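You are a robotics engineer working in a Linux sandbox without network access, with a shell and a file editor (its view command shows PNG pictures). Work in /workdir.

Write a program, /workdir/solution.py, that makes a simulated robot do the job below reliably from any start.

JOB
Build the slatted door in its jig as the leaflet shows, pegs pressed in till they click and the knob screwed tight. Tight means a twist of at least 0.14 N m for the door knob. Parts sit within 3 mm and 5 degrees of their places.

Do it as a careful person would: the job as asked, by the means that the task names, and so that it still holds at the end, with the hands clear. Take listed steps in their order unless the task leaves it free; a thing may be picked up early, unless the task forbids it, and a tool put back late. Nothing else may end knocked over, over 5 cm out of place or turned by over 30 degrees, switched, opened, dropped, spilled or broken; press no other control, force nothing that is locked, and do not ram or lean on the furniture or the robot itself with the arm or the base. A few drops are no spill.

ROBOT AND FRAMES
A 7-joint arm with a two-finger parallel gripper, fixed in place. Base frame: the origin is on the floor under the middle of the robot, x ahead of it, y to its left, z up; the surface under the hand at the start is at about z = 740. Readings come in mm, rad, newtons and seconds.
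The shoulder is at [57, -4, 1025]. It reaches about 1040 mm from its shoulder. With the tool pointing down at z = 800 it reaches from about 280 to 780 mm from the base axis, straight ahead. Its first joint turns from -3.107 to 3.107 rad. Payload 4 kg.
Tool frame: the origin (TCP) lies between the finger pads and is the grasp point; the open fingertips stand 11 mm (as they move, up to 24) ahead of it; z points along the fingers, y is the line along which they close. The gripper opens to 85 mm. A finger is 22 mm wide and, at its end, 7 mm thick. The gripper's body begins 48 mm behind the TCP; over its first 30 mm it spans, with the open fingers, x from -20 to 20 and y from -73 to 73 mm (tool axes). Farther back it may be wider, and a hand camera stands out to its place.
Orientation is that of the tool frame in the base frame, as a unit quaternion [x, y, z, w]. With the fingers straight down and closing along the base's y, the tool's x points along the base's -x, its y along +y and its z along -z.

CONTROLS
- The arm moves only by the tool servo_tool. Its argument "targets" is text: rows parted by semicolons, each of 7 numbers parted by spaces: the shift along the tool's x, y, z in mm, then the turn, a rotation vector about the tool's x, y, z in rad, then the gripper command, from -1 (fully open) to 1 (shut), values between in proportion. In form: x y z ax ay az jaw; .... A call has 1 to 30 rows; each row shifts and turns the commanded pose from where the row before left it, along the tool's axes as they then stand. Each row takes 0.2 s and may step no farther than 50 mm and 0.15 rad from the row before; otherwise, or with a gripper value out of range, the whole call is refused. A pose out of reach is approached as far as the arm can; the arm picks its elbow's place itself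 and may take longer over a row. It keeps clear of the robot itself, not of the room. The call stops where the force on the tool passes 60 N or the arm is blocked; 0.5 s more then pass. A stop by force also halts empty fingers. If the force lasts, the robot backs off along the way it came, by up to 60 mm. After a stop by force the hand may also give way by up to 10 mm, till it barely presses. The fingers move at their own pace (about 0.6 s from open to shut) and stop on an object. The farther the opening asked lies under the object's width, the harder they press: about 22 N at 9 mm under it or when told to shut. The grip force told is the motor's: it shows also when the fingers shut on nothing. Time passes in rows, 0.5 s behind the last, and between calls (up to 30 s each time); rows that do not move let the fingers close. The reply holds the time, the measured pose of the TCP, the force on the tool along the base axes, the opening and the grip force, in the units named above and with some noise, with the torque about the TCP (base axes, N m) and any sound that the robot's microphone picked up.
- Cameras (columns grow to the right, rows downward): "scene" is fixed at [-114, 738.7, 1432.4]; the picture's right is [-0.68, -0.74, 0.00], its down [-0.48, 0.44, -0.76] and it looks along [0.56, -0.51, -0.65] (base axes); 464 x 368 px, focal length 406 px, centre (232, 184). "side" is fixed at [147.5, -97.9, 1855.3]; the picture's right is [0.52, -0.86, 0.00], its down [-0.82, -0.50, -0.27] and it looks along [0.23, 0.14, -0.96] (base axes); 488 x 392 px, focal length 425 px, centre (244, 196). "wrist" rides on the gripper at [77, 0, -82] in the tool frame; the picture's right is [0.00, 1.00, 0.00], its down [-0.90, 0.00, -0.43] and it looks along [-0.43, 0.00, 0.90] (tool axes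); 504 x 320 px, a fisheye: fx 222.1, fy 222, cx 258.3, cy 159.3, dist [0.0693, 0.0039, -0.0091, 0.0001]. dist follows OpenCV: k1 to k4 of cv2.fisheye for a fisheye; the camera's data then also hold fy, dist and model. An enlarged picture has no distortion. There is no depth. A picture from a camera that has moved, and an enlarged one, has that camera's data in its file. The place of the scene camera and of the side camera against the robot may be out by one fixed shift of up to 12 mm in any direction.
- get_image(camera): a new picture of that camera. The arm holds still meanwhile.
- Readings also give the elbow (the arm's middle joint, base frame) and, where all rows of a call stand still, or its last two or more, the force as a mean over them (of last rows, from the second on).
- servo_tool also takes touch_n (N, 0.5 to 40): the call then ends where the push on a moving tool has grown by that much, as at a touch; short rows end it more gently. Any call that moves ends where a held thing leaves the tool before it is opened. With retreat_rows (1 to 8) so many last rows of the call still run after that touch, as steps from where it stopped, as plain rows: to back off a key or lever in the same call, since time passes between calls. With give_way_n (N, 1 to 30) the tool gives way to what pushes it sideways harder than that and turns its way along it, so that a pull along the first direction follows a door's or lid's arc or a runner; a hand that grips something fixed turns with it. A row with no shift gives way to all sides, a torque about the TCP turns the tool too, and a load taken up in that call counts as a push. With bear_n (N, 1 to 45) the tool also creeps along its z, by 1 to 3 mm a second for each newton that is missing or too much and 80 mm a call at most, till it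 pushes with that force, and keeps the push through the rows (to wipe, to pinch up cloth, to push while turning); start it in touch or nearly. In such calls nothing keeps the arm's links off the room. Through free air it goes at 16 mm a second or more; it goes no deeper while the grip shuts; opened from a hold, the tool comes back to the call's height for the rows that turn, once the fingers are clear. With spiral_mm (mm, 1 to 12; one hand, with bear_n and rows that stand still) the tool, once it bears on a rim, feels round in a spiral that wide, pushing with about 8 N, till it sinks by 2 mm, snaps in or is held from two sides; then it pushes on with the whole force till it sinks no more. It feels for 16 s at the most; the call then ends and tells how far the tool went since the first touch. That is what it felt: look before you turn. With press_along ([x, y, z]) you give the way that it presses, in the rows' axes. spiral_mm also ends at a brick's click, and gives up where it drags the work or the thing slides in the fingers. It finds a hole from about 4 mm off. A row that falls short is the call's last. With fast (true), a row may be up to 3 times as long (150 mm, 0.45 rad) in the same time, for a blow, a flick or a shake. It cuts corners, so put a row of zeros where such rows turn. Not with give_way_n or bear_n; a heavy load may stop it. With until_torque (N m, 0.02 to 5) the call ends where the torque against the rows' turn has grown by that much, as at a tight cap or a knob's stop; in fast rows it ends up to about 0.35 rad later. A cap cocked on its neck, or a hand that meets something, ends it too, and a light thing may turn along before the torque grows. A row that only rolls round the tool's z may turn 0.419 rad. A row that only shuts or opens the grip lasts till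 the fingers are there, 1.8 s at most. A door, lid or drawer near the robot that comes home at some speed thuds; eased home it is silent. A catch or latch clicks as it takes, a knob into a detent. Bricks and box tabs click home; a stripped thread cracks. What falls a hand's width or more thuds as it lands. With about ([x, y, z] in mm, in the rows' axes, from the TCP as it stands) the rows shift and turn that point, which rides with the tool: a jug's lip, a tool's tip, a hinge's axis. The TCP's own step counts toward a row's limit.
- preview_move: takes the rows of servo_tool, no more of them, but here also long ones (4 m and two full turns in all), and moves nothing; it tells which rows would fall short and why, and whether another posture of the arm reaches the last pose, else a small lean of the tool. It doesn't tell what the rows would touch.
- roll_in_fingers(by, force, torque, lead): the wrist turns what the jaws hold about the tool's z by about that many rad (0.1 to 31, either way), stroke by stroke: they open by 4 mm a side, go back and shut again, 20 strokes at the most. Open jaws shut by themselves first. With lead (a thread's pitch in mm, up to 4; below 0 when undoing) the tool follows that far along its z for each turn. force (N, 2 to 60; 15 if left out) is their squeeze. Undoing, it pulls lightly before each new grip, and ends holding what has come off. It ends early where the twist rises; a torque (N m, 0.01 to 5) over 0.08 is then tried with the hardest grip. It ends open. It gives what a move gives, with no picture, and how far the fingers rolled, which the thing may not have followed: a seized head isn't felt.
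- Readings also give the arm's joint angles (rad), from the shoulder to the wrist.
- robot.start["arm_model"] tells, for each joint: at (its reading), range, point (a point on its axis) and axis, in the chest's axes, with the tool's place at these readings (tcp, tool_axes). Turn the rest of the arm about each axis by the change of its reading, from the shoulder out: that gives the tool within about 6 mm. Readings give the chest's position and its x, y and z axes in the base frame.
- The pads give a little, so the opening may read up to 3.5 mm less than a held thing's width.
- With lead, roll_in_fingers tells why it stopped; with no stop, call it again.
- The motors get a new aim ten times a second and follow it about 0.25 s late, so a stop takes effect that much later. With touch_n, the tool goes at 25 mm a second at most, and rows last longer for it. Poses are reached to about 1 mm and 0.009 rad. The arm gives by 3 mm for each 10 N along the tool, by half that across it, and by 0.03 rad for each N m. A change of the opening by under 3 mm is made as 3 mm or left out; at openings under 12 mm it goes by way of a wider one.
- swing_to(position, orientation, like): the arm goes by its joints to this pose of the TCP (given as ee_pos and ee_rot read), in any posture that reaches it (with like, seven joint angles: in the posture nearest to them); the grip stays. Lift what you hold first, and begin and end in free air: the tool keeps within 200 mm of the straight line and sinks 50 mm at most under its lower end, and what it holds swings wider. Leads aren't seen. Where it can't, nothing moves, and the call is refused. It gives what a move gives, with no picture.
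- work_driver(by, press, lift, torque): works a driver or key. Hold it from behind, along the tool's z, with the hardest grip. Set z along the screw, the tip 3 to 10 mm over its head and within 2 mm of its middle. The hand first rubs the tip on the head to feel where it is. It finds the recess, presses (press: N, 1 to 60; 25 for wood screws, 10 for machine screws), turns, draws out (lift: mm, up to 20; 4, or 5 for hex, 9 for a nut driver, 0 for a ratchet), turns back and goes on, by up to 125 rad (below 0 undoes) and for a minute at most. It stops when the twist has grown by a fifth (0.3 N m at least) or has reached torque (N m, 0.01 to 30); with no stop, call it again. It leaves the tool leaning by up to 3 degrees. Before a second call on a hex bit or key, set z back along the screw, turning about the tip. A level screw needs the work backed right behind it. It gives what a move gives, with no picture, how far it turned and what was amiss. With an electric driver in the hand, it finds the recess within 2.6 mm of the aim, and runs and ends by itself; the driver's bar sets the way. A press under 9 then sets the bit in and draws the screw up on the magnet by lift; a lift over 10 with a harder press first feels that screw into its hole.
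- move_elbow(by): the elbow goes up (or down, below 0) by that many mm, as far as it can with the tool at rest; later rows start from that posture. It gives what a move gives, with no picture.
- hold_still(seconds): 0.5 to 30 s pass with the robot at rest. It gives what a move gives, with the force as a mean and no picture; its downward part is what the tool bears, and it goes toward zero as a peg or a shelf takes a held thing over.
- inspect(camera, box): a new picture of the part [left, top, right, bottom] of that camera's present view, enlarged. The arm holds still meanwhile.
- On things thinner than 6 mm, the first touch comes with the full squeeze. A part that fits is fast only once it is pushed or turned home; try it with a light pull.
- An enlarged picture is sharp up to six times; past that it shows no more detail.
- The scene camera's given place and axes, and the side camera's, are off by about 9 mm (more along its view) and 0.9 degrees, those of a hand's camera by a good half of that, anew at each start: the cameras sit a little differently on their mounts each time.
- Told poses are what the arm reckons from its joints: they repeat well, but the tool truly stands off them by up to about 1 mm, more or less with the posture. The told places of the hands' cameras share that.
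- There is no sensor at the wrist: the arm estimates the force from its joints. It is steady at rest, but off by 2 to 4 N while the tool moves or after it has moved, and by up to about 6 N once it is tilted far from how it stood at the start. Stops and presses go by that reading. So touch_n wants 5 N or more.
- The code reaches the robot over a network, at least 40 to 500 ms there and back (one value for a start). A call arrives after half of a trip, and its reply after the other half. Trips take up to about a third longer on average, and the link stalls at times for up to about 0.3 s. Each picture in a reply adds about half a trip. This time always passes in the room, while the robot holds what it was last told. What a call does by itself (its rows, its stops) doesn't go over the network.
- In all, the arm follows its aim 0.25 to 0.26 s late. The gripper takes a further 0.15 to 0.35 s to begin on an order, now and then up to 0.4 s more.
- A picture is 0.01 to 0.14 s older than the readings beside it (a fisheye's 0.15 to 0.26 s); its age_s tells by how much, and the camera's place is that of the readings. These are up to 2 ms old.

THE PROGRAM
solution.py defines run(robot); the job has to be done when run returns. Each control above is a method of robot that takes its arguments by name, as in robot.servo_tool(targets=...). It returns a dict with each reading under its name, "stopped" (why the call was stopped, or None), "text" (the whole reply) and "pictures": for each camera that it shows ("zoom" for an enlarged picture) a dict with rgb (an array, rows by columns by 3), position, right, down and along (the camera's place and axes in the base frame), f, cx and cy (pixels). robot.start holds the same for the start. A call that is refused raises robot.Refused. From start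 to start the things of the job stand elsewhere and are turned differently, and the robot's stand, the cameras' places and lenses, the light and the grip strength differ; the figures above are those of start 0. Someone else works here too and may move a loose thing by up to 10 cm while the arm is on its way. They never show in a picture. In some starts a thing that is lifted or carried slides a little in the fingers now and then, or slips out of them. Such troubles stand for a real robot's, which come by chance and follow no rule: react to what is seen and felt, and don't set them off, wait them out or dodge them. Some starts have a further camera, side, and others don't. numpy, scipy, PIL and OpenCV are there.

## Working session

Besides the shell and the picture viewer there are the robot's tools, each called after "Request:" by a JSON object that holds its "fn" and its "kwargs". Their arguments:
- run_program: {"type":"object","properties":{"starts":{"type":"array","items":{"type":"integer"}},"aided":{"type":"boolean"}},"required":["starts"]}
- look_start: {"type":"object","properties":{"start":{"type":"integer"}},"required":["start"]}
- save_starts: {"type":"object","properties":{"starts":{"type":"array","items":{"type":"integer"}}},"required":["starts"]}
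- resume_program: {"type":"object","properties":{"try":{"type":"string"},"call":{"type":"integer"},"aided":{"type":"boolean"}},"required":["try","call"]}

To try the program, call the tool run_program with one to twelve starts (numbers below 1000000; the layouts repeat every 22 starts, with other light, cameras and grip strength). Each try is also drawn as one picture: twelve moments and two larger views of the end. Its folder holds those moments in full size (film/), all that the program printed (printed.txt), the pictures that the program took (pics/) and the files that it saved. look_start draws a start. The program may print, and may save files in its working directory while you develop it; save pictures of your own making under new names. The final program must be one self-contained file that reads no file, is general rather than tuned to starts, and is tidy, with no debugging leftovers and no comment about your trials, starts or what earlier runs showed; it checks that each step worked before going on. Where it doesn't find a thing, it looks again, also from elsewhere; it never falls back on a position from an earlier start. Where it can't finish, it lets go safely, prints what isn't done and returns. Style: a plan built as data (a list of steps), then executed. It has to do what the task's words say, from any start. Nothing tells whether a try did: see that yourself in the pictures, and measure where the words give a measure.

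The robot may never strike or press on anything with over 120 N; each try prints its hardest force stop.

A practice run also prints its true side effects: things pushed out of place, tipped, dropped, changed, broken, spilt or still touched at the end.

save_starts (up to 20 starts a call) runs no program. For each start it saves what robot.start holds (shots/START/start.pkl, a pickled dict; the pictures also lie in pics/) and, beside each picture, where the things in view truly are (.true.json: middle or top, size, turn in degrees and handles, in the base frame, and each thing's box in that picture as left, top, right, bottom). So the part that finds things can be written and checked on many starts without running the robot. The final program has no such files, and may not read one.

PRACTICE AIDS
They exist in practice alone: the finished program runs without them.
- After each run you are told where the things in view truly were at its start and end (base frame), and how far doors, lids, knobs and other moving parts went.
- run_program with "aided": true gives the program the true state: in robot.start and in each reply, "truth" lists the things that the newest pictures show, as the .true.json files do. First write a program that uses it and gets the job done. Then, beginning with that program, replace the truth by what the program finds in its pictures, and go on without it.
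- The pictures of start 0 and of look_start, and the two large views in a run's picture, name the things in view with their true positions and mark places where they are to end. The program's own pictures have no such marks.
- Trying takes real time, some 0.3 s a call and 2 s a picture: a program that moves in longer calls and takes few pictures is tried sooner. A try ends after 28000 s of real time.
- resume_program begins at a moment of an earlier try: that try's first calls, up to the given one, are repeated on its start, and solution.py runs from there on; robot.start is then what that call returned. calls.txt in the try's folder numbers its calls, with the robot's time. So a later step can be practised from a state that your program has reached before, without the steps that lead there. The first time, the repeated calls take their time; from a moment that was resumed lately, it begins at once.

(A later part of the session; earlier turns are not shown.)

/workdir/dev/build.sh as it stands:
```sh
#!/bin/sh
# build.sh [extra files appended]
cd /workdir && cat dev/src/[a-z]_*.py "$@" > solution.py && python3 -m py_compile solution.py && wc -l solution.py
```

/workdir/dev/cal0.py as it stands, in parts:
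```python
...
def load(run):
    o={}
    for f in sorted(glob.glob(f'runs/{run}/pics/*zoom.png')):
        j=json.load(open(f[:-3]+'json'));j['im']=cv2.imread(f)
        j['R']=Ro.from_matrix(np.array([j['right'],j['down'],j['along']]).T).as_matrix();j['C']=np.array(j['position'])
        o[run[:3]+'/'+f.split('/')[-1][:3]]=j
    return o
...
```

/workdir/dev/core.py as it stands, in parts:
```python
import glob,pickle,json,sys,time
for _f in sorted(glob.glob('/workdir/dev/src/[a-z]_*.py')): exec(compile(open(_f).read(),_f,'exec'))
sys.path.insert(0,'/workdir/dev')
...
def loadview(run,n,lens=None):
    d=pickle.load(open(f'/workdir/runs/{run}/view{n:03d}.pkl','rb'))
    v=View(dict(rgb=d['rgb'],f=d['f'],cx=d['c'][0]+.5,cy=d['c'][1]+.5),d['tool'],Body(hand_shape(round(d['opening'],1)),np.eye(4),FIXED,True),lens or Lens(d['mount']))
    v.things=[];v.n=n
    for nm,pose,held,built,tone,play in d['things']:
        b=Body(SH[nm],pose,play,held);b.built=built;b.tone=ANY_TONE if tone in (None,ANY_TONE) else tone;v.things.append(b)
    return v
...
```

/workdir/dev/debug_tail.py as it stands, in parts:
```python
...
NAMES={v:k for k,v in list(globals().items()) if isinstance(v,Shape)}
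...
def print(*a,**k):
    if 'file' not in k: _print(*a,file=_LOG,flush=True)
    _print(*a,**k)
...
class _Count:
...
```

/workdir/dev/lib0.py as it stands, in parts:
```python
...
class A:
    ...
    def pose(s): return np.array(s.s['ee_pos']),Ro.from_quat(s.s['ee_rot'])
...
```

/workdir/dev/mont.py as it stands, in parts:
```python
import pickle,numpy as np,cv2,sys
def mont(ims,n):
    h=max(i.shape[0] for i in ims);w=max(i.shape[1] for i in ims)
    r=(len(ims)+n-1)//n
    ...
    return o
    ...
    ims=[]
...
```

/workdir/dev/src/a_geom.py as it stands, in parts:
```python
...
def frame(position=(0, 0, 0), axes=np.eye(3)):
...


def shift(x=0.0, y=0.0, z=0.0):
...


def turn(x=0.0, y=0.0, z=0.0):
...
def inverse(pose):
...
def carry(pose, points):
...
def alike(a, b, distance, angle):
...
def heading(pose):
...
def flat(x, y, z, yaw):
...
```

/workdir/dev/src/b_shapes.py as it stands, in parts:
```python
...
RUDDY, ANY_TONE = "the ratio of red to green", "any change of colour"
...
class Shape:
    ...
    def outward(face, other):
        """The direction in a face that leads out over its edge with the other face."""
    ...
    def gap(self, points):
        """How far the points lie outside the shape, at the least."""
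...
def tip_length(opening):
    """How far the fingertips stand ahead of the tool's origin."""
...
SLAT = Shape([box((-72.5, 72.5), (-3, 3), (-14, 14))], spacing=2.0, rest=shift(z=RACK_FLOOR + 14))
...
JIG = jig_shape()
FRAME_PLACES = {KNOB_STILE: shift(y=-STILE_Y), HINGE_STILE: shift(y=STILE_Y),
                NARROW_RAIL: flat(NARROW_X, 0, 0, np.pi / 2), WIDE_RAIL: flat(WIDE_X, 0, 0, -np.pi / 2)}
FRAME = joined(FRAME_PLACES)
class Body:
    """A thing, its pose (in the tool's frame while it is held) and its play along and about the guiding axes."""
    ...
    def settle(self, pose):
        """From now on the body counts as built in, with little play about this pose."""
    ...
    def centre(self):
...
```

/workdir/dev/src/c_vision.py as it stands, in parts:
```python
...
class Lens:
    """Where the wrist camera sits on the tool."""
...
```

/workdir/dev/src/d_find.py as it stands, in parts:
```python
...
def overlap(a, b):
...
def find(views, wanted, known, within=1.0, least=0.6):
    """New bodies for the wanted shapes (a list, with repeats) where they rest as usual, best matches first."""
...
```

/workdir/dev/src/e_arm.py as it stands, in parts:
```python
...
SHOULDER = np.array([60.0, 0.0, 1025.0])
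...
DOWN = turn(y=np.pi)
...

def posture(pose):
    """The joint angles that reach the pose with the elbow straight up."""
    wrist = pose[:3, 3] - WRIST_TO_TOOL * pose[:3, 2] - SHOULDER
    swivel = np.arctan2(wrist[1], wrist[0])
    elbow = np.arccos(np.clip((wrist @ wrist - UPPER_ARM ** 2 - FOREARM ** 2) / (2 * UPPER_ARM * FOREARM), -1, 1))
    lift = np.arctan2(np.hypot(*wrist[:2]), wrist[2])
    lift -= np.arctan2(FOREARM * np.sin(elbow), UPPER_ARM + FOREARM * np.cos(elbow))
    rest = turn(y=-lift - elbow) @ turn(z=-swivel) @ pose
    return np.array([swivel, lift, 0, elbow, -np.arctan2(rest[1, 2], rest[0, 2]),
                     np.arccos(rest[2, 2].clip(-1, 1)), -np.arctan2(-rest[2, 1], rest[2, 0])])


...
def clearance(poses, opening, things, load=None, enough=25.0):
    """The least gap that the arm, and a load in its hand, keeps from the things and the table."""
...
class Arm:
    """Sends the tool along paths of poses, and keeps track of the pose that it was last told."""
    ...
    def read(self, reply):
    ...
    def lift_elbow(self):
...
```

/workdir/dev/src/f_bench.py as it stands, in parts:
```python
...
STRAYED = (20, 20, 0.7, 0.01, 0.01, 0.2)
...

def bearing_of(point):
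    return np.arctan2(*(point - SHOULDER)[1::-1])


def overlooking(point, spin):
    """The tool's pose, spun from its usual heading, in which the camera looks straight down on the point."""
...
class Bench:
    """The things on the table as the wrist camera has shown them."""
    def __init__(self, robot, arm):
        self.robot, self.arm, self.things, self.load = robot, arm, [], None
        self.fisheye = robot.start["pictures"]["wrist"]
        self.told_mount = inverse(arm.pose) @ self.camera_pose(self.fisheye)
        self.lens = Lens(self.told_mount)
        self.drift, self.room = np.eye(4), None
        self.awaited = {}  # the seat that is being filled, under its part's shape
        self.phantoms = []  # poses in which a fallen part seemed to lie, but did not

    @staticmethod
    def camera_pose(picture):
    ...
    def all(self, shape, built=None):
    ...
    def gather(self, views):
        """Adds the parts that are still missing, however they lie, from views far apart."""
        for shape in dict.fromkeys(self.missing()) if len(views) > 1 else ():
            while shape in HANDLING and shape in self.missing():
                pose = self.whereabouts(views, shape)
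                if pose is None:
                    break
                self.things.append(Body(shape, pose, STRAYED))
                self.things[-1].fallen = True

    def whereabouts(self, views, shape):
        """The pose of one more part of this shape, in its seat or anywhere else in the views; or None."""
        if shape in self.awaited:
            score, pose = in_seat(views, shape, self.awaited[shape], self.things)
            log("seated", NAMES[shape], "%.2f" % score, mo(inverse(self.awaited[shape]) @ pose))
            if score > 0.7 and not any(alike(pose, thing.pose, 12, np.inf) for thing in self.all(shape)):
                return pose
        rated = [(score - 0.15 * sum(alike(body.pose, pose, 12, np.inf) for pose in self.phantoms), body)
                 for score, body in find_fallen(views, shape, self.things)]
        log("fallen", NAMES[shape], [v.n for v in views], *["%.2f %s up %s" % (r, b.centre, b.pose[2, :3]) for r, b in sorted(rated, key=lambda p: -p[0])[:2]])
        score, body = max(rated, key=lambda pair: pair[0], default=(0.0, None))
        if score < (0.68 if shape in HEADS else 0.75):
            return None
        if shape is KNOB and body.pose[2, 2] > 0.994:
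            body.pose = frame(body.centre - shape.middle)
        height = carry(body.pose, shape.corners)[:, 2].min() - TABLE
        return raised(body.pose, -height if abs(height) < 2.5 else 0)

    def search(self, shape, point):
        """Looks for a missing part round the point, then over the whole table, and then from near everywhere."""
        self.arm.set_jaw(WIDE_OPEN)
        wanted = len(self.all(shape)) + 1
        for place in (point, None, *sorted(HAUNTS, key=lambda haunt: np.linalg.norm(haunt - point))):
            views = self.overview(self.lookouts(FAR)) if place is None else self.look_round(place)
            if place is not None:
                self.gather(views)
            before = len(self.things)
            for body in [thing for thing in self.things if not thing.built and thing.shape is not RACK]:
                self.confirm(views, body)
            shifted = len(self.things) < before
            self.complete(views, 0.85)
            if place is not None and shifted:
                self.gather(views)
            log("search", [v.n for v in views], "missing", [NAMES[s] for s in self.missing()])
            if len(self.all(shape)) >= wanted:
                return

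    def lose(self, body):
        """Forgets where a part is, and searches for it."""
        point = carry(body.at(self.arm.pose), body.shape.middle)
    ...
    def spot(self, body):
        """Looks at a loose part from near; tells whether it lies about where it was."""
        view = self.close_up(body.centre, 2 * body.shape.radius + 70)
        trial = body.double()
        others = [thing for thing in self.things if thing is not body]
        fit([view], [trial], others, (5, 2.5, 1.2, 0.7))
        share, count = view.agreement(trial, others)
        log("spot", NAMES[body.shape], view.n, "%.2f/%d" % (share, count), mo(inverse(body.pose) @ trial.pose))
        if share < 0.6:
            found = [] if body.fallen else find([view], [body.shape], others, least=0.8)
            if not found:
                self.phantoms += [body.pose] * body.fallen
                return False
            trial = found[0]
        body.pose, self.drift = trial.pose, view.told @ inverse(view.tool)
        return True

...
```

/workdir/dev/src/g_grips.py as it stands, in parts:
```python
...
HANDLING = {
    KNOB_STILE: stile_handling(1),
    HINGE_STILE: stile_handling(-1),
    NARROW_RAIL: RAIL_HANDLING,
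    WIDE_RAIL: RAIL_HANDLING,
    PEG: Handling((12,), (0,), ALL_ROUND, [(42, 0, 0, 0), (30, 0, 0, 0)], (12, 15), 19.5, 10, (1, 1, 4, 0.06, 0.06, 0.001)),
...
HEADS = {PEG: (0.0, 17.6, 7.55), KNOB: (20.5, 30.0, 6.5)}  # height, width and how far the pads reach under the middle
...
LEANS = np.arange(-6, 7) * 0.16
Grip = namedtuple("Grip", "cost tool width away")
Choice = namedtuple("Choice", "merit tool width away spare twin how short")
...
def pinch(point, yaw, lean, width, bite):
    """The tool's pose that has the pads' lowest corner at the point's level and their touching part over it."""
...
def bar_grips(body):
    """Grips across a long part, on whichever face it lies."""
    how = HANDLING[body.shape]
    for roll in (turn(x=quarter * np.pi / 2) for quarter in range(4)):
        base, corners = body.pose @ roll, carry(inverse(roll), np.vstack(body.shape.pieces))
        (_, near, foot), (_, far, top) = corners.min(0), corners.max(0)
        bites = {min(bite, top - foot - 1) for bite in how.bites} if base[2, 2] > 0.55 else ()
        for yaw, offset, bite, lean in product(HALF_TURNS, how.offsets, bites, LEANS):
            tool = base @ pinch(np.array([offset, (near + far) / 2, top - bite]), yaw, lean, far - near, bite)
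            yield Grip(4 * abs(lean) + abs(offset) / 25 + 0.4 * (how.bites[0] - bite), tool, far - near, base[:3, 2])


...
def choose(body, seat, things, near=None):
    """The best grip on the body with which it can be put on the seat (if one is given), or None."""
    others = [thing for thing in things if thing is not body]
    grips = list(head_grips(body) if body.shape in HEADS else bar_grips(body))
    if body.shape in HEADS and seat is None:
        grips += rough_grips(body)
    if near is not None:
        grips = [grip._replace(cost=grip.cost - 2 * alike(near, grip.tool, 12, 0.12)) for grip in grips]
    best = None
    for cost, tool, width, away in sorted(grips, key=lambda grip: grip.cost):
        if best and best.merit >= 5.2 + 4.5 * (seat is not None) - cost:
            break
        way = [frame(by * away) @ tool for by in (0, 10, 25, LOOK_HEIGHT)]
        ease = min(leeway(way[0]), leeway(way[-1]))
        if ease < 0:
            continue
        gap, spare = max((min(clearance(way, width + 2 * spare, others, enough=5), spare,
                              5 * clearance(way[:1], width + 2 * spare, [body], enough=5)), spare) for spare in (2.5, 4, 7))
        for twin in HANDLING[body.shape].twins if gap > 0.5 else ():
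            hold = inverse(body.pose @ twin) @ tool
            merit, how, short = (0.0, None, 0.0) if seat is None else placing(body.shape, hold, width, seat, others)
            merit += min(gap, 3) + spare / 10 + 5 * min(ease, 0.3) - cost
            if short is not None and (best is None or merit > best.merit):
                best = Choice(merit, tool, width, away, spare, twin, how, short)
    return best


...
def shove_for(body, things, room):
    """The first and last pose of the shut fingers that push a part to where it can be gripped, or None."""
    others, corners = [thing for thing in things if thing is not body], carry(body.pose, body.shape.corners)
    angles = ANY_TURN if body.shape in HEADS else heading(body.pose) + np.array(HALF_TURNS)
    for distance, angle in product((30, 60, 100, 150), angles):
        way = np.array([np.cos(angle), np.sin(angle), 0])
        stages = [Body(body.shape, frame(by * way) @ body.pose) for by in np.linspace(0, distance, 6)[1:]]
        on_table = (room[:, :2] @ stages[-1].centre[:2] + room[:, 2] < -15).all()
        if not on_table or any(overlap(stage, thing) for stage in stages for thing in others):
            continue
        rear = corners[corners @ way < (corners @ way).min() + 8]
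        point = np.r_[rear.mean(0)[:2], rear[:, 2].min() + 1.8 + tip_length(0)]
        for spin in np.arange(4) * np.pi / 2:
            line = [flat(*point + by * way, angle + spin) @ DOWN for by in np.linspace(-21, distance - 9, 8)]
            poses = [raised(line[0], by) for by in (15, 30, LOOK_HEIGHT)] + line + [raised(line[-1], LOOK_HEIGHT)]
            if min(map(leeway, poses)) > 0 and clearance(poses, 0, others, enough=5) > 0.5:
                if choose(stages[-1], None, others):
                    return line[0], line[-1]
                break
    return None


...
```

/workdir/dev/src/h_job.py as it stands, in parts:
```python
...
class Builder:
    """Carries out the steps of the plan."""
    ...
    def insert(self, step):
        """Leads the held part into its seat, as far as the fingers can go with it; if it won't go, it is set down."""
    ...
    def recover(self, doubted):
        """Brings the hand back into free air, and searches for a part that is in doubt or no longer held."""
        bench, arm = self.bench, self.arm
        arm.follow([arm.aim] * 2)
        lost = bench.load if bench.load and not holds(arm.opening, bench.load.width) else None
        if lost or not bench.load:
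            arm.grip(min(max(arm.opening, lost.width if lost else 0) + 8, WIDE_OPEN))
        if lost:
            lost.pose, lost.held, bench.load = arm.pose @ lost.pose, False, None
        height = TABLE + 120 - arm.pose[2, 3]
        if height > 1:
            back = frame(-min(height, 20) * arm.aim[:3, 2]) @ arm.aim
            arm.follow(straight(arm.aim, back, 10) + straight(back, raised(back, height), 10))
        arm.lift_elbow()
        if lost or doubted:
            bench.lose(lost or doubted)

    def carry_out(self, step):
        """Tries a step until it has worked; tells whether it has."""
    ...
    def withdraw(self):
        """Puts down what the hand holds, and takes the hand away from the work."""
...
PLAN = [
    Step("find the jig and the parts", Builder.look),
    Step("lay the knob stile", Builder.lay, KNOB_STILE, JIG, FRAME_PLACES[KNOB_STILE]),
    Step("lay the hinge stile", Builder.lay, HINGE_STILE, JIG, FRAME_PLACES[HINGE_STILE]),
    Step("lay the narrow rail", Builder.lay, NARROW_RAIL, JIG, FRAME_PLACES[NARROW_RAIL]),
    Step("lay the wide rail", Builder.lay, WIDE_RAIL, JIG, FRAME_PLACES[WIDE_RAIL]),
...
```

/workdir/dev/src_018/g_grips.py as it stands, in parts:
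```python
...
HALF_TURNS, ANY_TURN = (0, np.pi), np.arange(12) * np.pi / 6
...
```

```bash
cd /workdir; cp -r dev/src dev/src_024; python3 - <<'E'
import re
def sub(f,a,b,n=1):
    p='/workdir/dev/src/'+f;s=open(p).read();assert s.count(a)==n,(f,a,s.count(a));open(p,'w').write(s.replace(a,b))
# leaning across
sub('g_grips.py','Grip = namedtuple("Grip", "cost tool width away")','''ROLLS = (0.0, 0.07)  # how far a grip on a part at the end of the arm's reach may lean across it
# give: how the part turns in its own frame as the pads close on it.
Grip = namedtuple("Grip", "cost tool width away give", defaults=(np.eye(4),))''')
sub('g_grips.py','''    how = HANDLING[body.shape]
    for roll in (turn(x=quarter * np.pi / 2) for quarter in range(4)):
        base, corners = body.pose @ roll, carry(inverse(roll), np.vstack(body.shape.pieces))
        (_, near, foot), (_, far, top) = corners.min(0), corners.max(0)
        bites = {min(bite, top - foot - 1) for bite in how.bites} if base[2, 2] > 0.55 else ()
        for yaw, offset, bite, lean in product(HALF_TURNS, how.offsets, bites, LEANS):
            tool = base @ pinch(np.array([offset, (near + far) / 2, top - bite]), yaw, lean, far - near, bite)
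            yield Grip(4 * abs(lean) + abs(offset) / 25 + 0.4 * (how.bites[0] - bite), tool, far - near, base[:3, 2])
''','''    how, outward = HANDLING[body.shape], body.centre - SHOULDER
    for face, roll in product([turn(x=quarter * np.pi / 2) for quarter in range(4)], ROLLS):
        base, corners = body.pose @ face, carry(inverse(face), np.vstack(body.shape.pieces))
        if base[2, 2] < 0.55 or roll and np.hypot(*outward[:2]) < 700:
            continue
        (_, near, foot), (_, far, top) = corners.min(0), corners.max(0)
        side = np.sign(outward[:2] @ base[:2, 1])
        edge = shift(0, near if side > 0 else far, top - 4)
        give = face @ edge @ turn(x=side * roll) @ inverse(edge)
        for yaw, offset, bite, lean in product(HALF_TURNS, how.offsets, {min(b, top - foot - 1) for b in how.bites}, LEANS):
            tool = body.pose @ give @ pinch(np.array([offset, (near + far) / 2, top - bite]), yaw, lean, far - near, bite)
            cost = 4 * abs(lean) + abs(offset) / 25 + 0.4 * (how.bites[0] - bite) + 90 * roll
            yield Grip(cost, tool, far - near, base[:3, 2], give @ inverse(face))
''')
sub('g_grips.py','for cost, tool, width, away in sorted','for cost, tool, width, away, give in sorted')
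sub('g_grips.py','for twin in HANDLING[body.shape].twins if gap > 0.5 else ():','for twin in [give @ twin for twin in HANDLING[body.shape].twins] if gap > 0.5 else ():')
sub('g_grips.py','''        point = np.r_[rear.mean(0)[:2], rear[:, 2].min() + 1.8 + tip_length(0)]
        for spin in np.arange(4) * np.pi / 2:
            line = [flat(*point + by * way, angle + spin) @ DOWN for by in np.linspace(-21, distance - 9, 8)]
''','''        point, bearing = np.r_[rear.mean(0)[:2], rear[:, 2].min() + 1.8], bearing_of(body.centre)
        for lean, spin in product((0, 0.2, 0.45), np.arange(4) * np.pi / 2):
            tool = flat(0, 0, 11 * lean, bearing) @ turn(y=-lean) @ turn(z=angle + spin - bearing) @ DOWN @ shift(z=-tip_length(0))
            line = [frame(point + by * way) @ tool for by in np.linspace(-21 - 110 * lean * 0.5, distance - 9, 8)]
''')
sub('f_bench.py','''def bearing_of(point):
    return np.arctan2(*(point - SHOULDER)[1::-1])


''','')
sub('e_arm.py','''def posture(pose):''','''def bearing_of(point):
    return np.arctan2(*(point - SHOULDER)[1::-1])


def posture(pose):''')
# lenience
sub('f_bench.py','''        self.phantoms = []  # poses in which a fallen part seemed to lie, but did not
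''','''        self.phantoms = []  # poses in which a fallen part seemed to lie, but did not
        self.lenience = 0.0  # grows with each fruitless look for a part
''')
sub('f_bench.py','if score < (0.68 if shape in HEADS else 0.75):','if score + self.lenience < (0.68 if shape in HEADS else 0.75):')
sub('f_bench.py','''            if len(self.all(shape)) >= wanted:
                return
''','''            if len(self.all(shape)) >= wanted:
                self.lenience = 0.0
                return
            self.lenience = min(self.lenience + 0.03, 0.15)
''')
sub('f_bench.py','''                self.things.append(Body(shape, pose, STRAYED))
                self.things[-1].fallen = True
''','''                body = Body(shape, pose, STRAYED)
                body.fallen, body.tone = True, ANY_TONE if shape in HEADS else shape.tone
                self.things.append(body)
''')
sub('f_bench.py','''        if share < 0.6:
            found = [] if body.fallen else find([view], [body.shape], others, least=0.8)
            if not found:
                self.phantoms += [body.pose] * body.fallen
                return False
''','''        if share < (0.45 if body.fallen and alike(trial.pose, body.pose, 2.5, 0.15) else 0.6):
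            found = [] if body.fallen else find([view], [body.shape], others, least=0.8)
            if not found:
                return False
''')
sub('h_job.py','''        arm.lift_elbow()
        if lost or doubted:
''','''        arm.lift_elbow()
        if doubted and doubted.fallen:
            bench.phantoms.append(doubted.pose)
        if lost or doubted:
''')
E
grep -n "shove" -B6 -A14 runs/023_start9/log.txt | cut -c1-200 | head -60
```

```text
263-   confirm SLAT [0.99 1.   0.92] [172.  91.  91.] [-0.1 -1.1 -0.1 | -0 -0 -0]
264-   confirm SLAT [0.99 1.   0.98] [176. 176. 163.] [0.0 -0.5 -0.3 | 0 0 1]
265-   confirm SLAT [0.99 1.   0.96] [176. 163. 163.] [0.0 -0.5 -0.2 | 0 0 1]
266-   confirm SLAT [1.   1.   0.93] [176.  91.  91.] [0.1 -0.3 -0.1 | 0 -0 -1]
267-   confirm SLAT [1. 1. 1.] [104. 102.  90.] [-0.0 -0.0 0.0 | -0 0 0]
268-   search [76, 77, 78] missing []
269:   shove [ 667.38 -236.12  783.95] [ 627.79 -250.14  783.95]
270-   fallen SLAT [79, 80, 81] 1.00 [ 549.09 -277.94  760.94] up [ 0.  1. -0.] 1.00 [ 549.09 -277.94  760.94] up [-0.  1.  0.]
271-   confirm STRIP [0.97 0.96 0.93] [174. 186.  94.] [0.6 0.1 -0.2 | 0 -0 -2]
272-   confirm SLAT [0.99 0.98 0.92] [172. 163. 104.] [-0.0 0.1 -0.2 | 0 -1 0]
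273-   confirm SLAT [0.99 1.   0.98] [176. 176. 176.] [-0.3 0.2 -0.3 | 0 -1 -1]
274-   confirm SLAT [1.   1.   0.93] [176. 165. 176.] [-0.2 0.1 -0.2 | 0 -1 -0]
275-   confirm SLAT [1.   1.   0.93] [176. 150. 104.] [0.0 -0.0 -0.2 | 0 -0 0]
276-   confirm SLAT [1. 1. 1.] [104. 102.  90.] [-0.0 0.0 -0.0 | 0 0 0]
277-   search [79, 80, 81] missing []
278-   spot SLAT 82 1.00/172 [-0.1 -0.2 0.1 | 0 0 1]
279-   choice 2.4 [28.  7.  0.] stance [525.15  -0.6  782.88  -0.01  -0.     4.08] q [-0.6   0.81  0.    1.56  0.01  0.78  0.93]
280-   gripped 28.1 err [0.4 -0.5 -0.1 | -1 -1 -3] [ 0.9 -0.3 -0.2]
281-   stage [342.2 425.1 743. ] 7.28375756571136
282-   stage [392.24 345.88 743.  ] 7.28375756571136
283-   stage [342.2 425.1 743. ] 7.28375756571136
```

```bash
cd /workdir; python3 - <<'E'
def sub(f,a,b,n=1):
    p='/workdir/dev/src/'+f;s=open(p).read();assert s.count(a)==n,(f,a,s.count(a));open(p,'w').write(s.replace(a,b))
sub('g_grips.py','-21 - 110 * lean * 0.5','-21 - 55 * lean')
sub('g_grips.py','''clearance(poses, 0, others, enough=5) > 0.5:''','''min(clearance(poses, 0, others, enough=5), clearance(poses[:4], 0, [body])) > 0.5:''')
E
cat > dev/r4.py <<'E'
import sys;sys.path.insert(0,'/workdir/dev')
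from core import *
RUNS={}
for r in sorted(glob.glob('/workdir/runs/02[034]_start*')):
    n=int(r.split('start')[1])
    if r.endswith('023_start14'): continue
    RUNS[n%22]=r.split('/')[-1]
def things(L):
    for n in range(8,14):
        v=loadview(RUNS[L],n)
        if len(v.things)>=22 and [t for t in v.things if t.shape is JIG][0].built: return v.things
def seat_of(step,T): return [t for t in T if t.shape is step.base and t.built][0].pose@step.place
def how(body,seat,T,room):
    c=choose(body,seat,T)
    if c: return 'ok%.1f'%c.merit+('r' if not any(np.allclose(c.twin,t) for t in HANDLING[body.shape].twins) else '')
    c=choose(body,None,T)
    if c: return 'STAGE%.1f'%c.merit
    return 'SHOVE' if shove_for(body,T,room) else 'NONE'
def walk(L,fn):
    T=things(L);room=ConvexHull(np.vstack([carry(t.pose,t.shape.corners)[:,:2] for t in T])).equations
    for step in PLAN[1:]:
        if not step.shape:
            jig=[t for t in T if t.shape is JIG][0];T[:]=[t for t in T if t.shape not in FRAME_PLACES]+[Body(FRAME,None)];T[-1].settle(jig.pose);continue
        body=min([t for t in T if t.shape is step.shape and not t.built],key=lambda b:np.hypot(*b.centre[:2]))
        seat=seat_of(step,T);fn(step,body,seat,T,room);body.settle(seat)
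if __name__=='__main__':
  for L in sorted(RUNS)[int(sys.argv[1])::2]:
    o=[];t=time.time();walk(L,lambda step,body,seat,T,room:o.append(how(body,seat,T,room)));print(L,'%.0fs'%(time.time()-t),*o,flush=True)
E
(timeout 570 python3 dev/r4.py 0 > /tmp/a.txt 2>&1 &  timeout 570 python3 dev/r4.py 1 > /tmp/b.txt 2>&1; wait; cat /tmp/a.txt /tmp/b.txt)
```

```text
0 11s ok7.0 ok9.6 ok9.1 ok9.1 STAGE5.2 STAGE4.0 ok9.0 STAGE2.9 ok9.1 ok9.7 ok9.7 ok9.7 ok9.7 ok9.4 ok6.2 ok9.1 ok6.9 ok7.6
2 5s ok8.3 ok9.6 ok9.2 ok9.7 ok9.3 STAGE5.2 ok8.5 ok9.3 ok9.7 ok9.7 ok9.7 ok9.1 ok8.1 ok6.4 ok3.6 ok9.4 ok8.1 ok8.6
4 6s ok8.3 ok9.6 ok9.2 ok9.7 ok9.3 ok9.3 STAGE4.6 STAGE2.8 ok9.7 ok9.7 ok9.7 ok9.7 ok9.7 ok8.8 ok5.8 ok9.4 ok6.1 ok8.8
6 7s ok6.5 ok9.3 ok9.1 ok9.1 STAGE5.2 ok8.9 ok9.2 STAGE4.6 ok9.7 ok9.7 ok9.7 ok9.7 ok9.7 ok9.4 ok6.2 ok9.1 ok6.7 ok7.5
8 6s ok7.7 ok9.6 ok9.4 ok9.4 ok9.1 STAGE4.6 STAGE4.7 ok8.5 ok9.7 ok9.7 ok9.7 ok9.7 ok9.7 ok9.4 ok6.2 ok8.9 ok7.4 ok8.6
10 7s ok7.8 ok9.6 ok9.6 ok9.2 STAGE3.6 STAGE5.0 STAGE4.6 STAGE4.2 ok9.7 ok9.7 ok9.7 ok9.7 ok9.7 ok9.4 ok6.2 ok9.1 ok7.7 ok8.6
12 6s ok7.8 ok9.6 ok9.6 ok9.2 STAGE4.4 STAGE5.2 ok9.3 ok8.3 ok9.7 ok9.7 ok9.7 ok9.7 ok9.7 ok9.4 ok6.2 ok8.6 ok7.7 ok8.6
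14 7s ok7.0 ok9.6 ok9.1 ok9.1 ok9.1 ok7.6 ok9.0 STAGE3.6 ok9.7 ok9.7 ok9.7 ok9.7 ok9.7 ok9.4 ok6.2 ok9.3 ok6.7 STAGE5.1
16 5s ok8.8 ok9.6 ok9.7 ok9.7 STAGE5.2 STAGE3.9 ok9.1 ok8.4 ok9.7 ok9.7 ok9.7 ok9.7 ok9.7 ok9.4 ok6.2 ok9.4 ok8.3 ok9.4
18 6s ok5.9 ok9.6 ok9.2 ok9.7 STAGE3.5 ok9.3 ok9.3 STAGE4.9 ok9.7 ok9.7 ok9.7 ok9.7 ok9.7 ok9.4 ok6.2 ok9.4 ok1.1r STAGE5.1
1 10s ok6.4 ok9.3 ok9.1 ok9.3 ok8.5 ok3.8 STAGE5.2 ok9.3 ok9.7 ok9.7 ok9.7 ok9.7 ok9.7 ok9.1 ok5.7 ok9.1 ok7.4 ok7.8
3 6s ok8.0 ok9.6 ok9.2 ok9.6 STAGE3.6 ok8.6 ok9.3 STAGE4.6 ok9.7 ok9.7 ok9.7 ok9.7 ok9.1 ok8.8 ok5.7 ok9.1 ok7.7 ok8.6
5 7s ok7.5 ok9.6 ok9.4 ok9.4 STAGE3.6 STAGE4.2 ok9.3 STAGE3.9 ok9.7 ok9.7 ok9.7 ok9.7 ok9.7 ok9.4 ok6.2 ok7.2 ok7.4 ok8.6
7 3s ok9.0 ok9.6 ok9.7 ok9.7 STAGE4.6 ok8.6 STAGE3.3 ok9.2 ok9.7 ok9.7 ok9.7 ok9.7 ok9.7 ok9.2 ok5.9 ok9.4 ok7.7 ok9.7
Traceback (most recent call last):
  File "/workdir/dev/r4.py", line 28, in <module>
    o=[];t=time.time();walk(L,lambda step,body,seat,T,room:o.append(how(body,seat,T,room)));print(L,'%.0fs'%(time.time()-t),*o,flush=True)
                       ~~~~^^^^^^^^^^^^^^^^^^^^^^^^^^^^^^^^^^^^^^^^^^^^^^^^^^^^^^^^^^^^^^^^
  File "/workdir/dev/r4.py", line 20, in walk
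    T=things(L);room=ConvexHull(np.vstack([carry(t.pose,t.shape.corners)[:,:2] for t in T])).equations
                                                                                        ^
TypeError: 'NoneType' object is not iterable
```

```bash
cd /workdir; grep -n "found\|STEP 1 " runs/023_start9/log.txt | head -24 | cut -c1-100; sed -i 's/len(v.things)>=22/len(v.things)>=21/' dev/r4.py; cat > dev/r5.py <<'E'
import sys;sys.path.insert(0,'/workdir/dev')
from r4 import *
import collections
rng=np.random.default_rng(int(sys.argv[1]));C=collections.Counter()
def fn(step,body,seat,T,room):
    if body.shape is SLAT: return
    p=body.pose
    for k in range(2):
      for _ in range(30):
        a=rng.random()*2*np.pi;c=body.centre
        body.pose=shift(*(c+100*np.array([np.cos(a),np.sin(a),0])))@turn(z=rng.normal()*.3)@shift(*-c)@p
        if (room[:,:2]@body.centre[:2]+room[:,2]<30).all() and not any(overlap(body,t) for t in T if t is not body): break
      else: body.pose=p;continue
      h=how(body,seat,T,room);C[NAMES[body.shape][-4:],h[:2]]+=1
      if h in('NONE','SHOVE'): print(L,step.name,h,'r%.0f'%np.hypot(*(body.centre-SHOULDER)[:2]),'a%.0f'%((np.degrees(heading(body.pose)-bearing_of(body.centre))+90)%180-90),'gap %.0f'%min(t.shape.gap(carry(inverse(t.pose)@body.pose,body.shape.outline)).min() for t in T if t is not body),flush=True)
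      body.pose=p
for L in sorted(RUNS)[int(sys.argv[1])::2]:
    try: walk(L,fn)
    except ValueError as e: print(L,e)
print(C)
E
(timeout 570 python3 dev/r5.py 0 > /tmp/a.txt 2>&1 &  timeout 570 python3 dev/r5.py 1 > /tmp/b.txt 2>&1; wait; cat /tmp/a.txt /tmp/b.txt)
```

```text
2:   found LEAFLET 1.00 714.62 30.20 740.76 t 1.6 0.6 y -94.63
3:   found SLAT 0.99 563.44 -224.60 762.22 t 0.3 -0.0 y 17.21
4:   found SLAT 0.98 553.09 -191.35 762.22 t 0.2 -0.0 y 17.26
5:   found STRIP 0.98 391.47 -285.11 740.19 t -0.1 -0.0 y 96.76
6:   found SLAT 0.97 573.83 -257.93 762.22 t -0.0 -0.0 y -162.72
7:   found NARROW_RAIL 0.97 411.58 427.85 740.10 t 0.2 0.1 y -176.57
8:   found BLOCK 0.97 611.59 458.20 739.74 t 0.8 -0.7 y -90.05
9:   found SLAT 0.97 583.93 -290.99 762.03 t -0.1 0.1 y -162.74
10:   found JIG 0.96 480.63 44.25 752.39 t -1.1 -1.3 y 89.96
11:   found SLAT 0.96 615.12 -391.33 762.03 t 0.1 0.2 y -162.87
12:   found SLAT 0.95 604.55 -357.76 762.01 t -0.0 0.1 y -162.80
13:   found SLAT 0.95 594.32 -324.31 762.03 t -0.1 0.1 y -162.74
14:   found KNOB_STILE 0.94 481.51 279.66 740.39 t 0.6 -0.4 y -0.36
15:   found HINGE_STILE 0.92 461.12 348.62 740.02 t 0.4 -0.0 y 3.50
16:   found WIDE_RAIL 0.92 374.21 570.84 739.98 t -1.0 -0.1 y 48.62
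17:   found PEG 0.99 683.12 280.45 749.52 t 985.7 0.0 y 88.06
18:   found PEG 0.97 694.73 488.18 749.48 t 985.7 -0.0 y 130.00
19:   found PEG 0.94 626.90 604.32 749.54 t 985.7 0.0 y -136.77
20:   found PEG 0.80 503.87 220.60 749.44 t 985.7 -0.0 y 155.89
23:   found STRIP 0.94 297.31 4.79 740.47 t -0.4 -0.1 y -82.73
24:   found KNOB 0.99 303.56 -175.93 740.18 t 0.0 0.0 y -2.22
25:   STEP 1 lay the knob stile call 34 t 92.4 real 272
77:   found WIDE_RAIL 0.92 394.86 486.18 739.78 t 0.1 -0.1 y -131.95
2 lay the narrow rail SHOVE r452 a-72 gap 0
2 press in peg 2 NONE r754 a-34 gap -2
Counter({('PEG', 'ST'): 46, ('TRIP', 'ok'): 40, ('RAIL', 'ok'): 39, ('TILE', 'ok'): 38, ('PEG', 'ok'): 33, ('KNOB', 'ok'): 19, ('RAIL', 'SH'): 1, ('PEG', 'NO'): 1, ('KNOB', 'ST'): 1})
7 press in peg 4 NONE r916 a-37 gap -0
Traceback (most recent call last):
  File "/workdir/dev/r5.py", line 18, in <module>
    try: walk(L,fn)
         ~~~~^^^^^^
  File "/workdir/dev/r4.py", line 20, in walk
    T=things(L);room=ConvexHull(np.vstack([carry(t.pose,t.shape.corners)[:,:2] for t in T])).equations
                                                                                        ^
TypeError: 'NoneType' object is not iterable
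```

```bash
cd /workdir; sed -i 's/range(8,14)/range(8,20)/' dev/r4.py; (timeout 300 python3 dev/r5.py 1 > /tmp/a.txt 2>&1 &  timeout 300 python3 dev/r4.py 1 > /tmp/b.txt 2>&1; wait; cat /tmp/a.txt; tail -6 /tmp/b.txt); ls runs/024_start36/pics | head -5; grep -n inspect runs/024_start36/calls.txt | sed -n '56,61p' | cut -c1-150; sed -n 215,222p runs/024_start36/log.txt | cut -c1-200
```

```text
7 press in peg 4 NONE r916 a-37 gap -0
15 press in peg 3 NONE r835 a77 gap 10
Counter({('PEG', 'ST'): 44, ('RAIL', 'ok'): 40, ('TRIP', 'ok'): 40, ('TILE', 'ok'): 38, ('PEG', 'ok'): 34, ('KNOB', 'ok'): 16, ('KNOB', 'ST'): 4, ('PEG', 'NO'): 2})
9 8s ok7.8 ok9.6 ok9.6 ok9.2 STAGE4.2 ok9.3 STAGE4.4 STAGE2.6 ok9.7 ok9.7 ok9.7 ok9.7 ok9.7 ok9.4 ok6.2 ok7.0 ok7.7 ok7.3
11 7s ok8.5 ok9.6 ok9.7 ok9.7 ok7.5 STAGE5.2 STAGE4.0 STAGE3.7 ok9.7 ok9.6 ok9.2 ok9.1 ok8.7 ok8.8 ok5.6 ok9.4 ok8.0 ok9.2
13 6s ok8.0 ok9.6 ok9.2 ok9.6 ok8.2 STAGE5.0 STAGE4.6 STAGE4.6 ok9.7 ok9.7 ok9.7 ok9.7 ok9.7 ok9.4 ok6.1 ok9.4 ok7.7 ok7.9
15 7s ok8.0 ok9.6 ok9.2 ok9.6 ok9.3 STAGE5.2 STAGE2.8 STAGE2.8 ok9.7 ok9.7 ok9.7 ok9.7 ok9.7 ok8.8 ok5.9 ok9.4 ok7.7 ok8.6
17 7s ok8.0 ok9.6 ok8.9 ok9.6 STAGE5.2 STAGE5.2 ok8.4 ok7.1 ok9.7 ok9.7 ok9.7 ok9.7 ok9.7 ok9.4 ok6.1 ok9.1 ok7.7 STAGE5.2
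19 11s ok7.1 ok9.6 ok8.8 ok9.1 STAGE5.2 ok9.3 STAGE5.2 ok7.9 ok9.7 ok9.7 ok9.7 ok9.7 ok9.7 ok9.4 ok6.2 ok6.1 ok6.9 ok7.0
000_scene.json
000_scene.png
000_side.json
000_side.png
000_wrist.json
237:237 517.4 s inspect
239:239 519.8 s inspect
243:243 533.4 s inspect
257:257 558.5 s inspect
259:259 560.9 s inspect
262:262 566.4 s inspect
   choice 11.3 [17.6  7.  12. ] stance [600.7    0.57 767.64  -0.74  -0.29   1.95] q [ 0.94  1.06  0.    1.43  1.03  0.99 -2.32]
   gripped 18.0 err [0.1 -0.1 0.0 | -6 1 3] [-0.9  1.   0.8]
DROPPED PEG 0.84 [415. -87. 839.]
press in peg 4: test drop
   seated PEG 0.14 [-0.0 -0.8 6.6 | -2 -4 0]
   fallen PEG [58, 59, 60] 0.63 [429.09 -60.48 763.77] up [-0.94  0.3   0.16] 0.63 [429.08 -60.48 763.74] up [-0.97 -0.21  0.16]
   confirm SLAT [0.98 1.   0.88] [163.  61.  53.] [0.3 -0.5 0.0 | -0 0 -0]
   confirm STRIP [0.97 0.98 1.  ] [139. 184.  62.] [0.9 0.1 -0.1 | 0 1 1]
```

Request:
{"fn": "save_starts", "kwargs": {"starts": [36]}}

```text
shots/36: start.pkl, pics/000_scene.true.json, pics/000_wrist.true.json, pics/000_side.true.json
```

```bash
cd /workdir; sed -n 250,258p runs/024_start36/calls.txt | cut -c1-100; cat > dev/t_res.py <<'E'
def _from_view(robot,path,start):
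    d=_pk.load(open(path,'rb'));st=_pk.load(open(start,'rb'))
    class R0: pass
    r0=R0();r0.start=st;a0=Arm(r0);n=Bench(r0,a0)
    b=Builder.__new__(Builder);b.robot=n.robot=robot;b.arm=n.arm=Arm(robot);b.bench=n;b.choice=b.origin=None;n.lens=Lens(d['mount'])
    for nm,pose,held,built,tone,play in d['things']:
        t=Body(globals()[nm],pose,play,held);t.built=built;t.tone=ANY_TONE if tone==ANY_TONE else tone;n.things.append(t)
    d0=_pk.load(open(path[:-7]+'008.pkl','rb'))
    b.vacated=[p for nm,pose,*_ in d0['things'] if globals()[nm] in FRAME_PLACES for p in carry(pose,[(x,0,0) for x in (-70,0,70)])]
    n.room=ConvexHull(np.vstack([carry(pose,globals()[nm].corners)[:,:2] for nm,pose,*_ in d0['things']])).equations
    return b
def run(robot):
    cv2.setNumThreads(1)
    robot=_Count(robot)
    b=_from_view(robot,'/workdir/runs/024_start36/view058.pkl','/workdir/shots/36/start.pkl')
    print(b.carry_out(PLAN[8]));b.withdraw()
E
dev/build.sh dev/debug_tail.py dev/t_res.py
```

```text
250 547.4 s servo_tool
251 548.9 s servo_tool
252 550.0 s servo_tool
253 551.5 s servo_tool
254 553.8 s servo_tool
255 556.0 s servo_tool
256 558.3 s servo_tool
257 558.5 s inspect
258 560.7 s servo_tool
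1944 solution.py
```

Request:
{"fn": "resume_program", "kwargs": {"try": "024_start36", "call": 256, "aided": true}}

```text
start 36: the program ran to its end; ended at 667 s after 50 calls; force stops 0; side effects: none; picture: runs/026_start36/film.png
truly, at the start (base frame, mm): knob stile middle [436.0, 225.0, 761.0], turned 1.0 degrees; hinge stile middle [425.0, 308.0, 760.0], turned 0.0 degrees; narrow door rail middle [374.0, 385.0, 755.0], turned -92.0 degrees; wide door rail middle [391.0, 542.0, 755.0], turned 83.0 degrees; door slat middle [536.0, -207.0, 762.0], turned -94.0 degrees; door slat middle [533.0, -242.0, 762.0], turned -94.0 degrees; door slat middle [531.0, -277.0, 762.0], turned -90.0 degrees; door slat middle [528.0, -312.0, 762.0], turned -90.0 degrees; door slat middle [525.0, -347.0, 762.0], turned -90.0 degrees; door slat middle [523.0, -382.0, 762.0], turned -90.0 degrees; door slat middle [520.0, -417.0, 762.0], turned -91.0 degrees; cover strip middle [366.0, -300.0, 745.0], turned 64.0 degrees; cover strip middle [377.0, -530.0, 745.0], turned -149.0 degrees; walnut peg middle [682.0, 323.0, 747.0], turned 48.0 degrees; walnut peg middle [759.0, 248.0, 747.0], turned -28.0 degrees; walnut peg middle [445.0, 472.0, 747.0], turned 16.0 degrees
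truly, at the end (base frame, mm): knob stile middle [346.0, -5.0, 773.0], turned -90.0 degrees; hinge stile middle [523.0, -5.0, 772.0], turned -90.0 degrees; narrow door rail middle [433.0, 116.0, 767.0], turned -90.0 degrees; wide door rail middle [433.0, -121.0, 767.0], turned 90.0 degrees; door slat middle [536.0, -207.0, 762.0], turned -94.0 degrees; door slat middle [533.0, -242.0, 762.0], turned -94.0 degrees; door slat middle [531.0, -277.0, 762.0], turned -90.0 degrees; door slat middle [528.0, -312.0, 762.0], turned -90.0 degrees; door slat middle [525.0, -347.0, 762.0], turned -90.0 degrees; door slat middle [523.0, -382.0, 762.0], turned -90.0 degrees; door slat middle [520.0, -417.0, 762.0], turned -91.0 degrees; cover strip middle [366.0, -300.0, 745.0], turned 64.0 degrees; cover strip middle [377.0, -530.0, 745.0], turned -149.0 degrees; walnut peg middle [520.0, -121.0, 774.0], turned -109.0 degrees; walnut peg middle [346.0, -121.0, 774.0], turned 123.0 degrees; walnut peg middle [520.0, 116.0, 774.0], turned -38.0 degrees
True
```

```bash
cd /workdir; cut -c1-200 runs/026_start36/log.txt | grep -v confirm; ls runs | tail -3
```

```text
   seated PEG 0.13 [0.2 0.3 6.5 | -3 1 -0]
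   fallen PEG [0, 1] 0.72 [429.01 -60.57 764.38] up [-0.98  0.03  0.19] 0.72 [429.   -60.58 764.32] up [-0.97 -0.15  0.19]
   search [0, 1] missing []
   spot PEG 2 0.48/83 [-0.2 -0.4 -1.0 | -15 1 3]
   choice 6.7 [37.2  7.   0. ] stance [374.84  -0.16 781.4    0.    -0.     1.26] q [-0.16  0.6   0.    2.09 -0.    0.46 -1.89]
   gripped 36.9 err [-0.4 0.1 -0.1 | -0 0 -4] [-0.9  0.5  0. ]
   stage [302.71 387.48 747.77] 7.326237572748782
   stage [302.71 387.48 747.77] None
   stage [302.71 387.48 747.77] 8.74676480777008
   [598.3] [302.9, 387.1, 765.0] 36.9 stopped in row 12: TOUCH
   [617.1] [381.0, 276.6, 905.9] 85.2 out of reach, approached as far as the arm can: row 1
   elbow [ 0.02  0.66 -0.28  1.8  -0.66  1.09  1.91] [ 0.21  0.63  0.    1.81 -0.79  1.19  2.03]
   seated PEG 0.00 [0.0 0.0 0.0 | 0 0 0]
   fallen PEG [3, 4, 5] 0.96 [302.6  388.48 747.73] up [-0.99  0.03  0.16] 0.96 [302.62 388.48 747.69] up [-0.98 -0.11  0.16]
   search [3, 4, 5] missing []
   spot PEG 6 1.00/83 [-0.5 0.2 0.4 | 4 3 -1]
   choice 10.6 [17.6  7.  12. ] stance [453.88   0.97 768.58   0.63  -0.13   4.51] q [ 0.56  0.86  0.    1.83 -0.9   0.84  2.53]
   gripped 17.6 err [0.2 -0.1 0.3 | -3 -1 4] [ 1.6 -0.6  0.8]
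   [641.5] [363.4, -122.0, 838.5] 17.6 out of reach, approached as far as the arm can: row 1
   elbow [-0.06  0.89  0.32  1.54 -0.02  1.49  0.35] [-0.24  0.88  0.    1.53  0.15  1.5   0.15]
   TRUTH before PEG d [-0.1  0.5  0.3] yaw 123.0 -180 tilt 2 0
   held 7 [0.85] [0.1 -0.3 0.2 | 1 4 -1]
   door 8 drift [-0.1 -0.5 -0.1 | 1 -1 -1] KNOB 0.92/214 [-0.25  0.25  0.04] WIDE 0.95/119 [ 0.18 -0.37 -0.03]
   down [ 1.9 -1.5  6.3] [-0.2 0.2 12.7 | -2 -2 3] None
   TRUTH before PEG d [ 0.5  0.2 -0. ] yaw 123.0 -180 tilt 1 0
   held 9 [0.92] [-0.3 0.1 0.2 | 0 2 -0]
   proud 12.7 short 12
   door 10 drift [0.2 -0.2 -0.3 | 1 0 -0] KNOB 0.92/206 [0.03 0.17 0.01] WIDE 0.99/87 [-0.29 -0.32 -0.01]
   check 10 0.91 [-0.2 -0.3 12.9 | -13 -37 0]
   TRUTH placed PEG d [ 0.8 -0.3 -0.4] yaw 123.0 -180 tilt 1 2
   misfit 13.0
   door 11 drift [0.1 -0.0 -0.2 | -0 1 0] KNOB 0.85/248 [ 0.11  0.09 -0.01] WIDE 0.98/113 [-0.04 -0.11  0.01]
   [662.6] [346.3, -120.5, 816.3] 0.0 heard: snap | stopped in row 27: TOUCH
   press [-0.1  0.4  2.6] [ 0.39  0.21 -0.72] stopped in row 27: the force on the tool
True
024_start38
024_start41
026_start36
```

```bash
cd /workdir; for r in 22 24 25 26 29 30 38 41; do echo "== $r"; grep -v "test drop" runs/024_start$r/printed.txt | tr '\n' ';' | cut -c1-700; echo; done; echo; grep -n "slat 7: the part did not go" -B12 runs/024_start29/log.txt | grep -v "confirm\|TRUTH" | cut -c1-210; grep -n "did not close" -B7 -A3 runs/024_start22/log.txt | grep -v confirm | cut -c1-210
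```

```text
== 22
DROPPED WIDE_RAIL 0.33 [488. 344. 872.];DROPPED PEG 0.98 [346. 342. 796.];press in peg 4: the fingers did not close on the part;The door is built.;

== 24
DROPPED KNOB_STILE 0.35 [454.  29. 830.];press in peg 3: the arm stopped short (stopped in row 7: the held thing left the tool; the commanded pose is now the measured one);JAM;DROPPED KNOB 0.37 [ 444. -415.  838.];The door is built.;

== 25
DROPPED NARROW_RAIL 0.79 [483.  81. 837.];DROPPED NARROW_RAIL 0.37 [456. 211. 879.];DROPPED PEG 0.77 [594.  94. 838.];JAM;put in slat 5: the part did not go in as it was held;DROPPED STRIP 0.96 [559. -51. 838.];pin on the knob side's cover strip: the arm stopped short (stopped in row 5: the held thing left the tool; the commanded pose is now the measured one);The door is built.;

== 26
DROPPED NARROW_RAIL 0.48 [470. 160. 835.];DROPPED WIDE_RAIL 0.48 [559.  88. 871.];DROPPED PEG 0.57 [535. 171. 841.];DROPPED SLAT 0.24 [ 547. -261.  879.];put in slat 7: the arm stopped short (stopped in row 6: the held thing left the tool; the commanded pose is now the measured one);The door is built.;

== 29
DROPPED PEG 0.87 [456. 326. 843.];DROPPED SLAT 0.52 [641.  -9. 845.];JAM;put in slat 2: the part did not go in as it was held;put in slat 7: the part did not go in as it was held;put in slat 7: the part did not go in as it was held;DROPPED STRIP 0.23 [ 532. -219.  836.];The door is built.;

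== 30
DROPPED HINGE_STILE 0.51 [550. 128. 830.];DROPPED WIDE_RAIL 0.65 [553.  46. 870.];DROPPED WIDE_RAIL 1.00 [ 482. -121.  836.];DROPPED WIDE_RAIL 0.49 [ 481. -121.  837.];The door is built.;

== 38
DROPPED SLAT 0.23 [564. 304. 880.];JAM;put in slat 5: the part did not go in as it was held;DROPPED STRIP 0.91 [438. 416. 834.];DROPPED STRIP 0.80 [446. 411. 842.];The door is built.;

== 41
press in peg 2: the arm stopped short (stopped in row 8: the held thing left the tool; the commanded pose is now the measured one);DROPPED SLAT 0.56 [ 201. -458.  847.];DROPPED STRIP 0.41 [ 292. -210.  838.];DROPPED STRIP 0.73 [ 446. -253.  836.];The door is built.;


290-   misfit 1.2
291-   spot SLAT 87 1.00/150 [0.3 -0.5 -0.2 | 0 0 1]
292-   choice 7.9 [ 6.   7.  23.5] stance [701.13  -0.55 793.79   0.04  -0.16   3.39] q [-0.57  1.06  0.    0.94 -0.05  0.99  0.29]
293-   gripped 6.0 err [0.1 -0.0 0.1 | 0 -1 -3] [-0.7 -0.7 -0.8]
295-   held 88 [0.54] [-0.8 -0.4 0.1 | -1 0 1]
296-   door 88 drift [0.0 -0.2 -0.2 | -0 1 -0] FRAM 0.93/397 [ 0.01 -0.01  0.01]
297-   down [-2.2 -2.   1. ] [-0.8 0.1 26.0 | -1 9 3] None
299-   held 89 [0.55] [-0.3 -0.0 -0.3 | 1 1 -6]
300-   proud 26.9 short 23.5
301:put in slat 7: the part did not go in as it was held
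302-   spot SLAT 90 1.00/150 [-1.4 -0.1 -0.2 | -0 0 11]
303-   choice 7.9 [ 6.   7.  23.5] stance [702.49  -0.55 793.64   0.04  -0.16   3.4 ] q [-0.57  1.07  0.    0.93 -0.05  0.99  0.31]
304-   gripped 6.0 err [0.3 0.5 -0.0 | 1 -1 -4] [ 0.3 -1.8  0.3]
306-   held 91 [0.43] [-0.7 -0.3 -0.0 | 0 0 -2]
307-   door 91 drift [-0.0 -0.1 -0.2 | -0 1 -1] FRAM 0.92/409 [ 0.07 -0.08  0.01]
308-   down [-1.1 -2.2 -0.1] [-1.0 -0.1 26.2 | 0 7 5] None
310-   held 92 [0.81] [-0.3 -0.1 -0.2 | 0 1 -4]
311-   proud 27.0 short 23.5
312:put in slat 7: the part did not go in as it was held
174-   misfit 9.5
175-   door 53 drift [-0.4 -0.2 -0.1 | -0 -0 0] KNOB 0.91/128 [-0.42 -0.12  0.02] HING 0.85/13 [-0.46  0.12  0.01] WIDE 1.00/161 [-0.26  0.38 -0.02]
176-   [448.6] [520.6, -71.7, 815.6] 0.0 heard: snap
177-   press [-7.6  2.5 32.4] [ 0.62 -0.71 -1.  ] None
178-   spot PEG 54 1.00/83 [0.3 -1.0 -0.7 | 1 -0 0]
179-   choice 4.9 [37.15  7.    0.  ] stance [823.43   0.72 767.14  -0.09  -0.63   2.99] q [ 0.77  1.15  0.    1.03  0.34  0.34 -0.48]
180-   gripped 0.0 err [2.1 -0.3 -2.4 | -1 5 2] [-0.6 -0.6  6. ]
181:press in peg 4: the fingers did not close on the part
182-   [482.0] [542.1, 351.5, 918.2] 85.3 out of reach, approached as far as the arm can: row 1
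183-   elbow [ 0.03  0.63 -0.47  1.89 -1.24  0.32  2.39] [ 0.35  0.57  0.    1.9  -1.47  0.56  2.51]
184-   seated PEG 0.00 [0.0 0.0 0.0 | 0 0 0]
```

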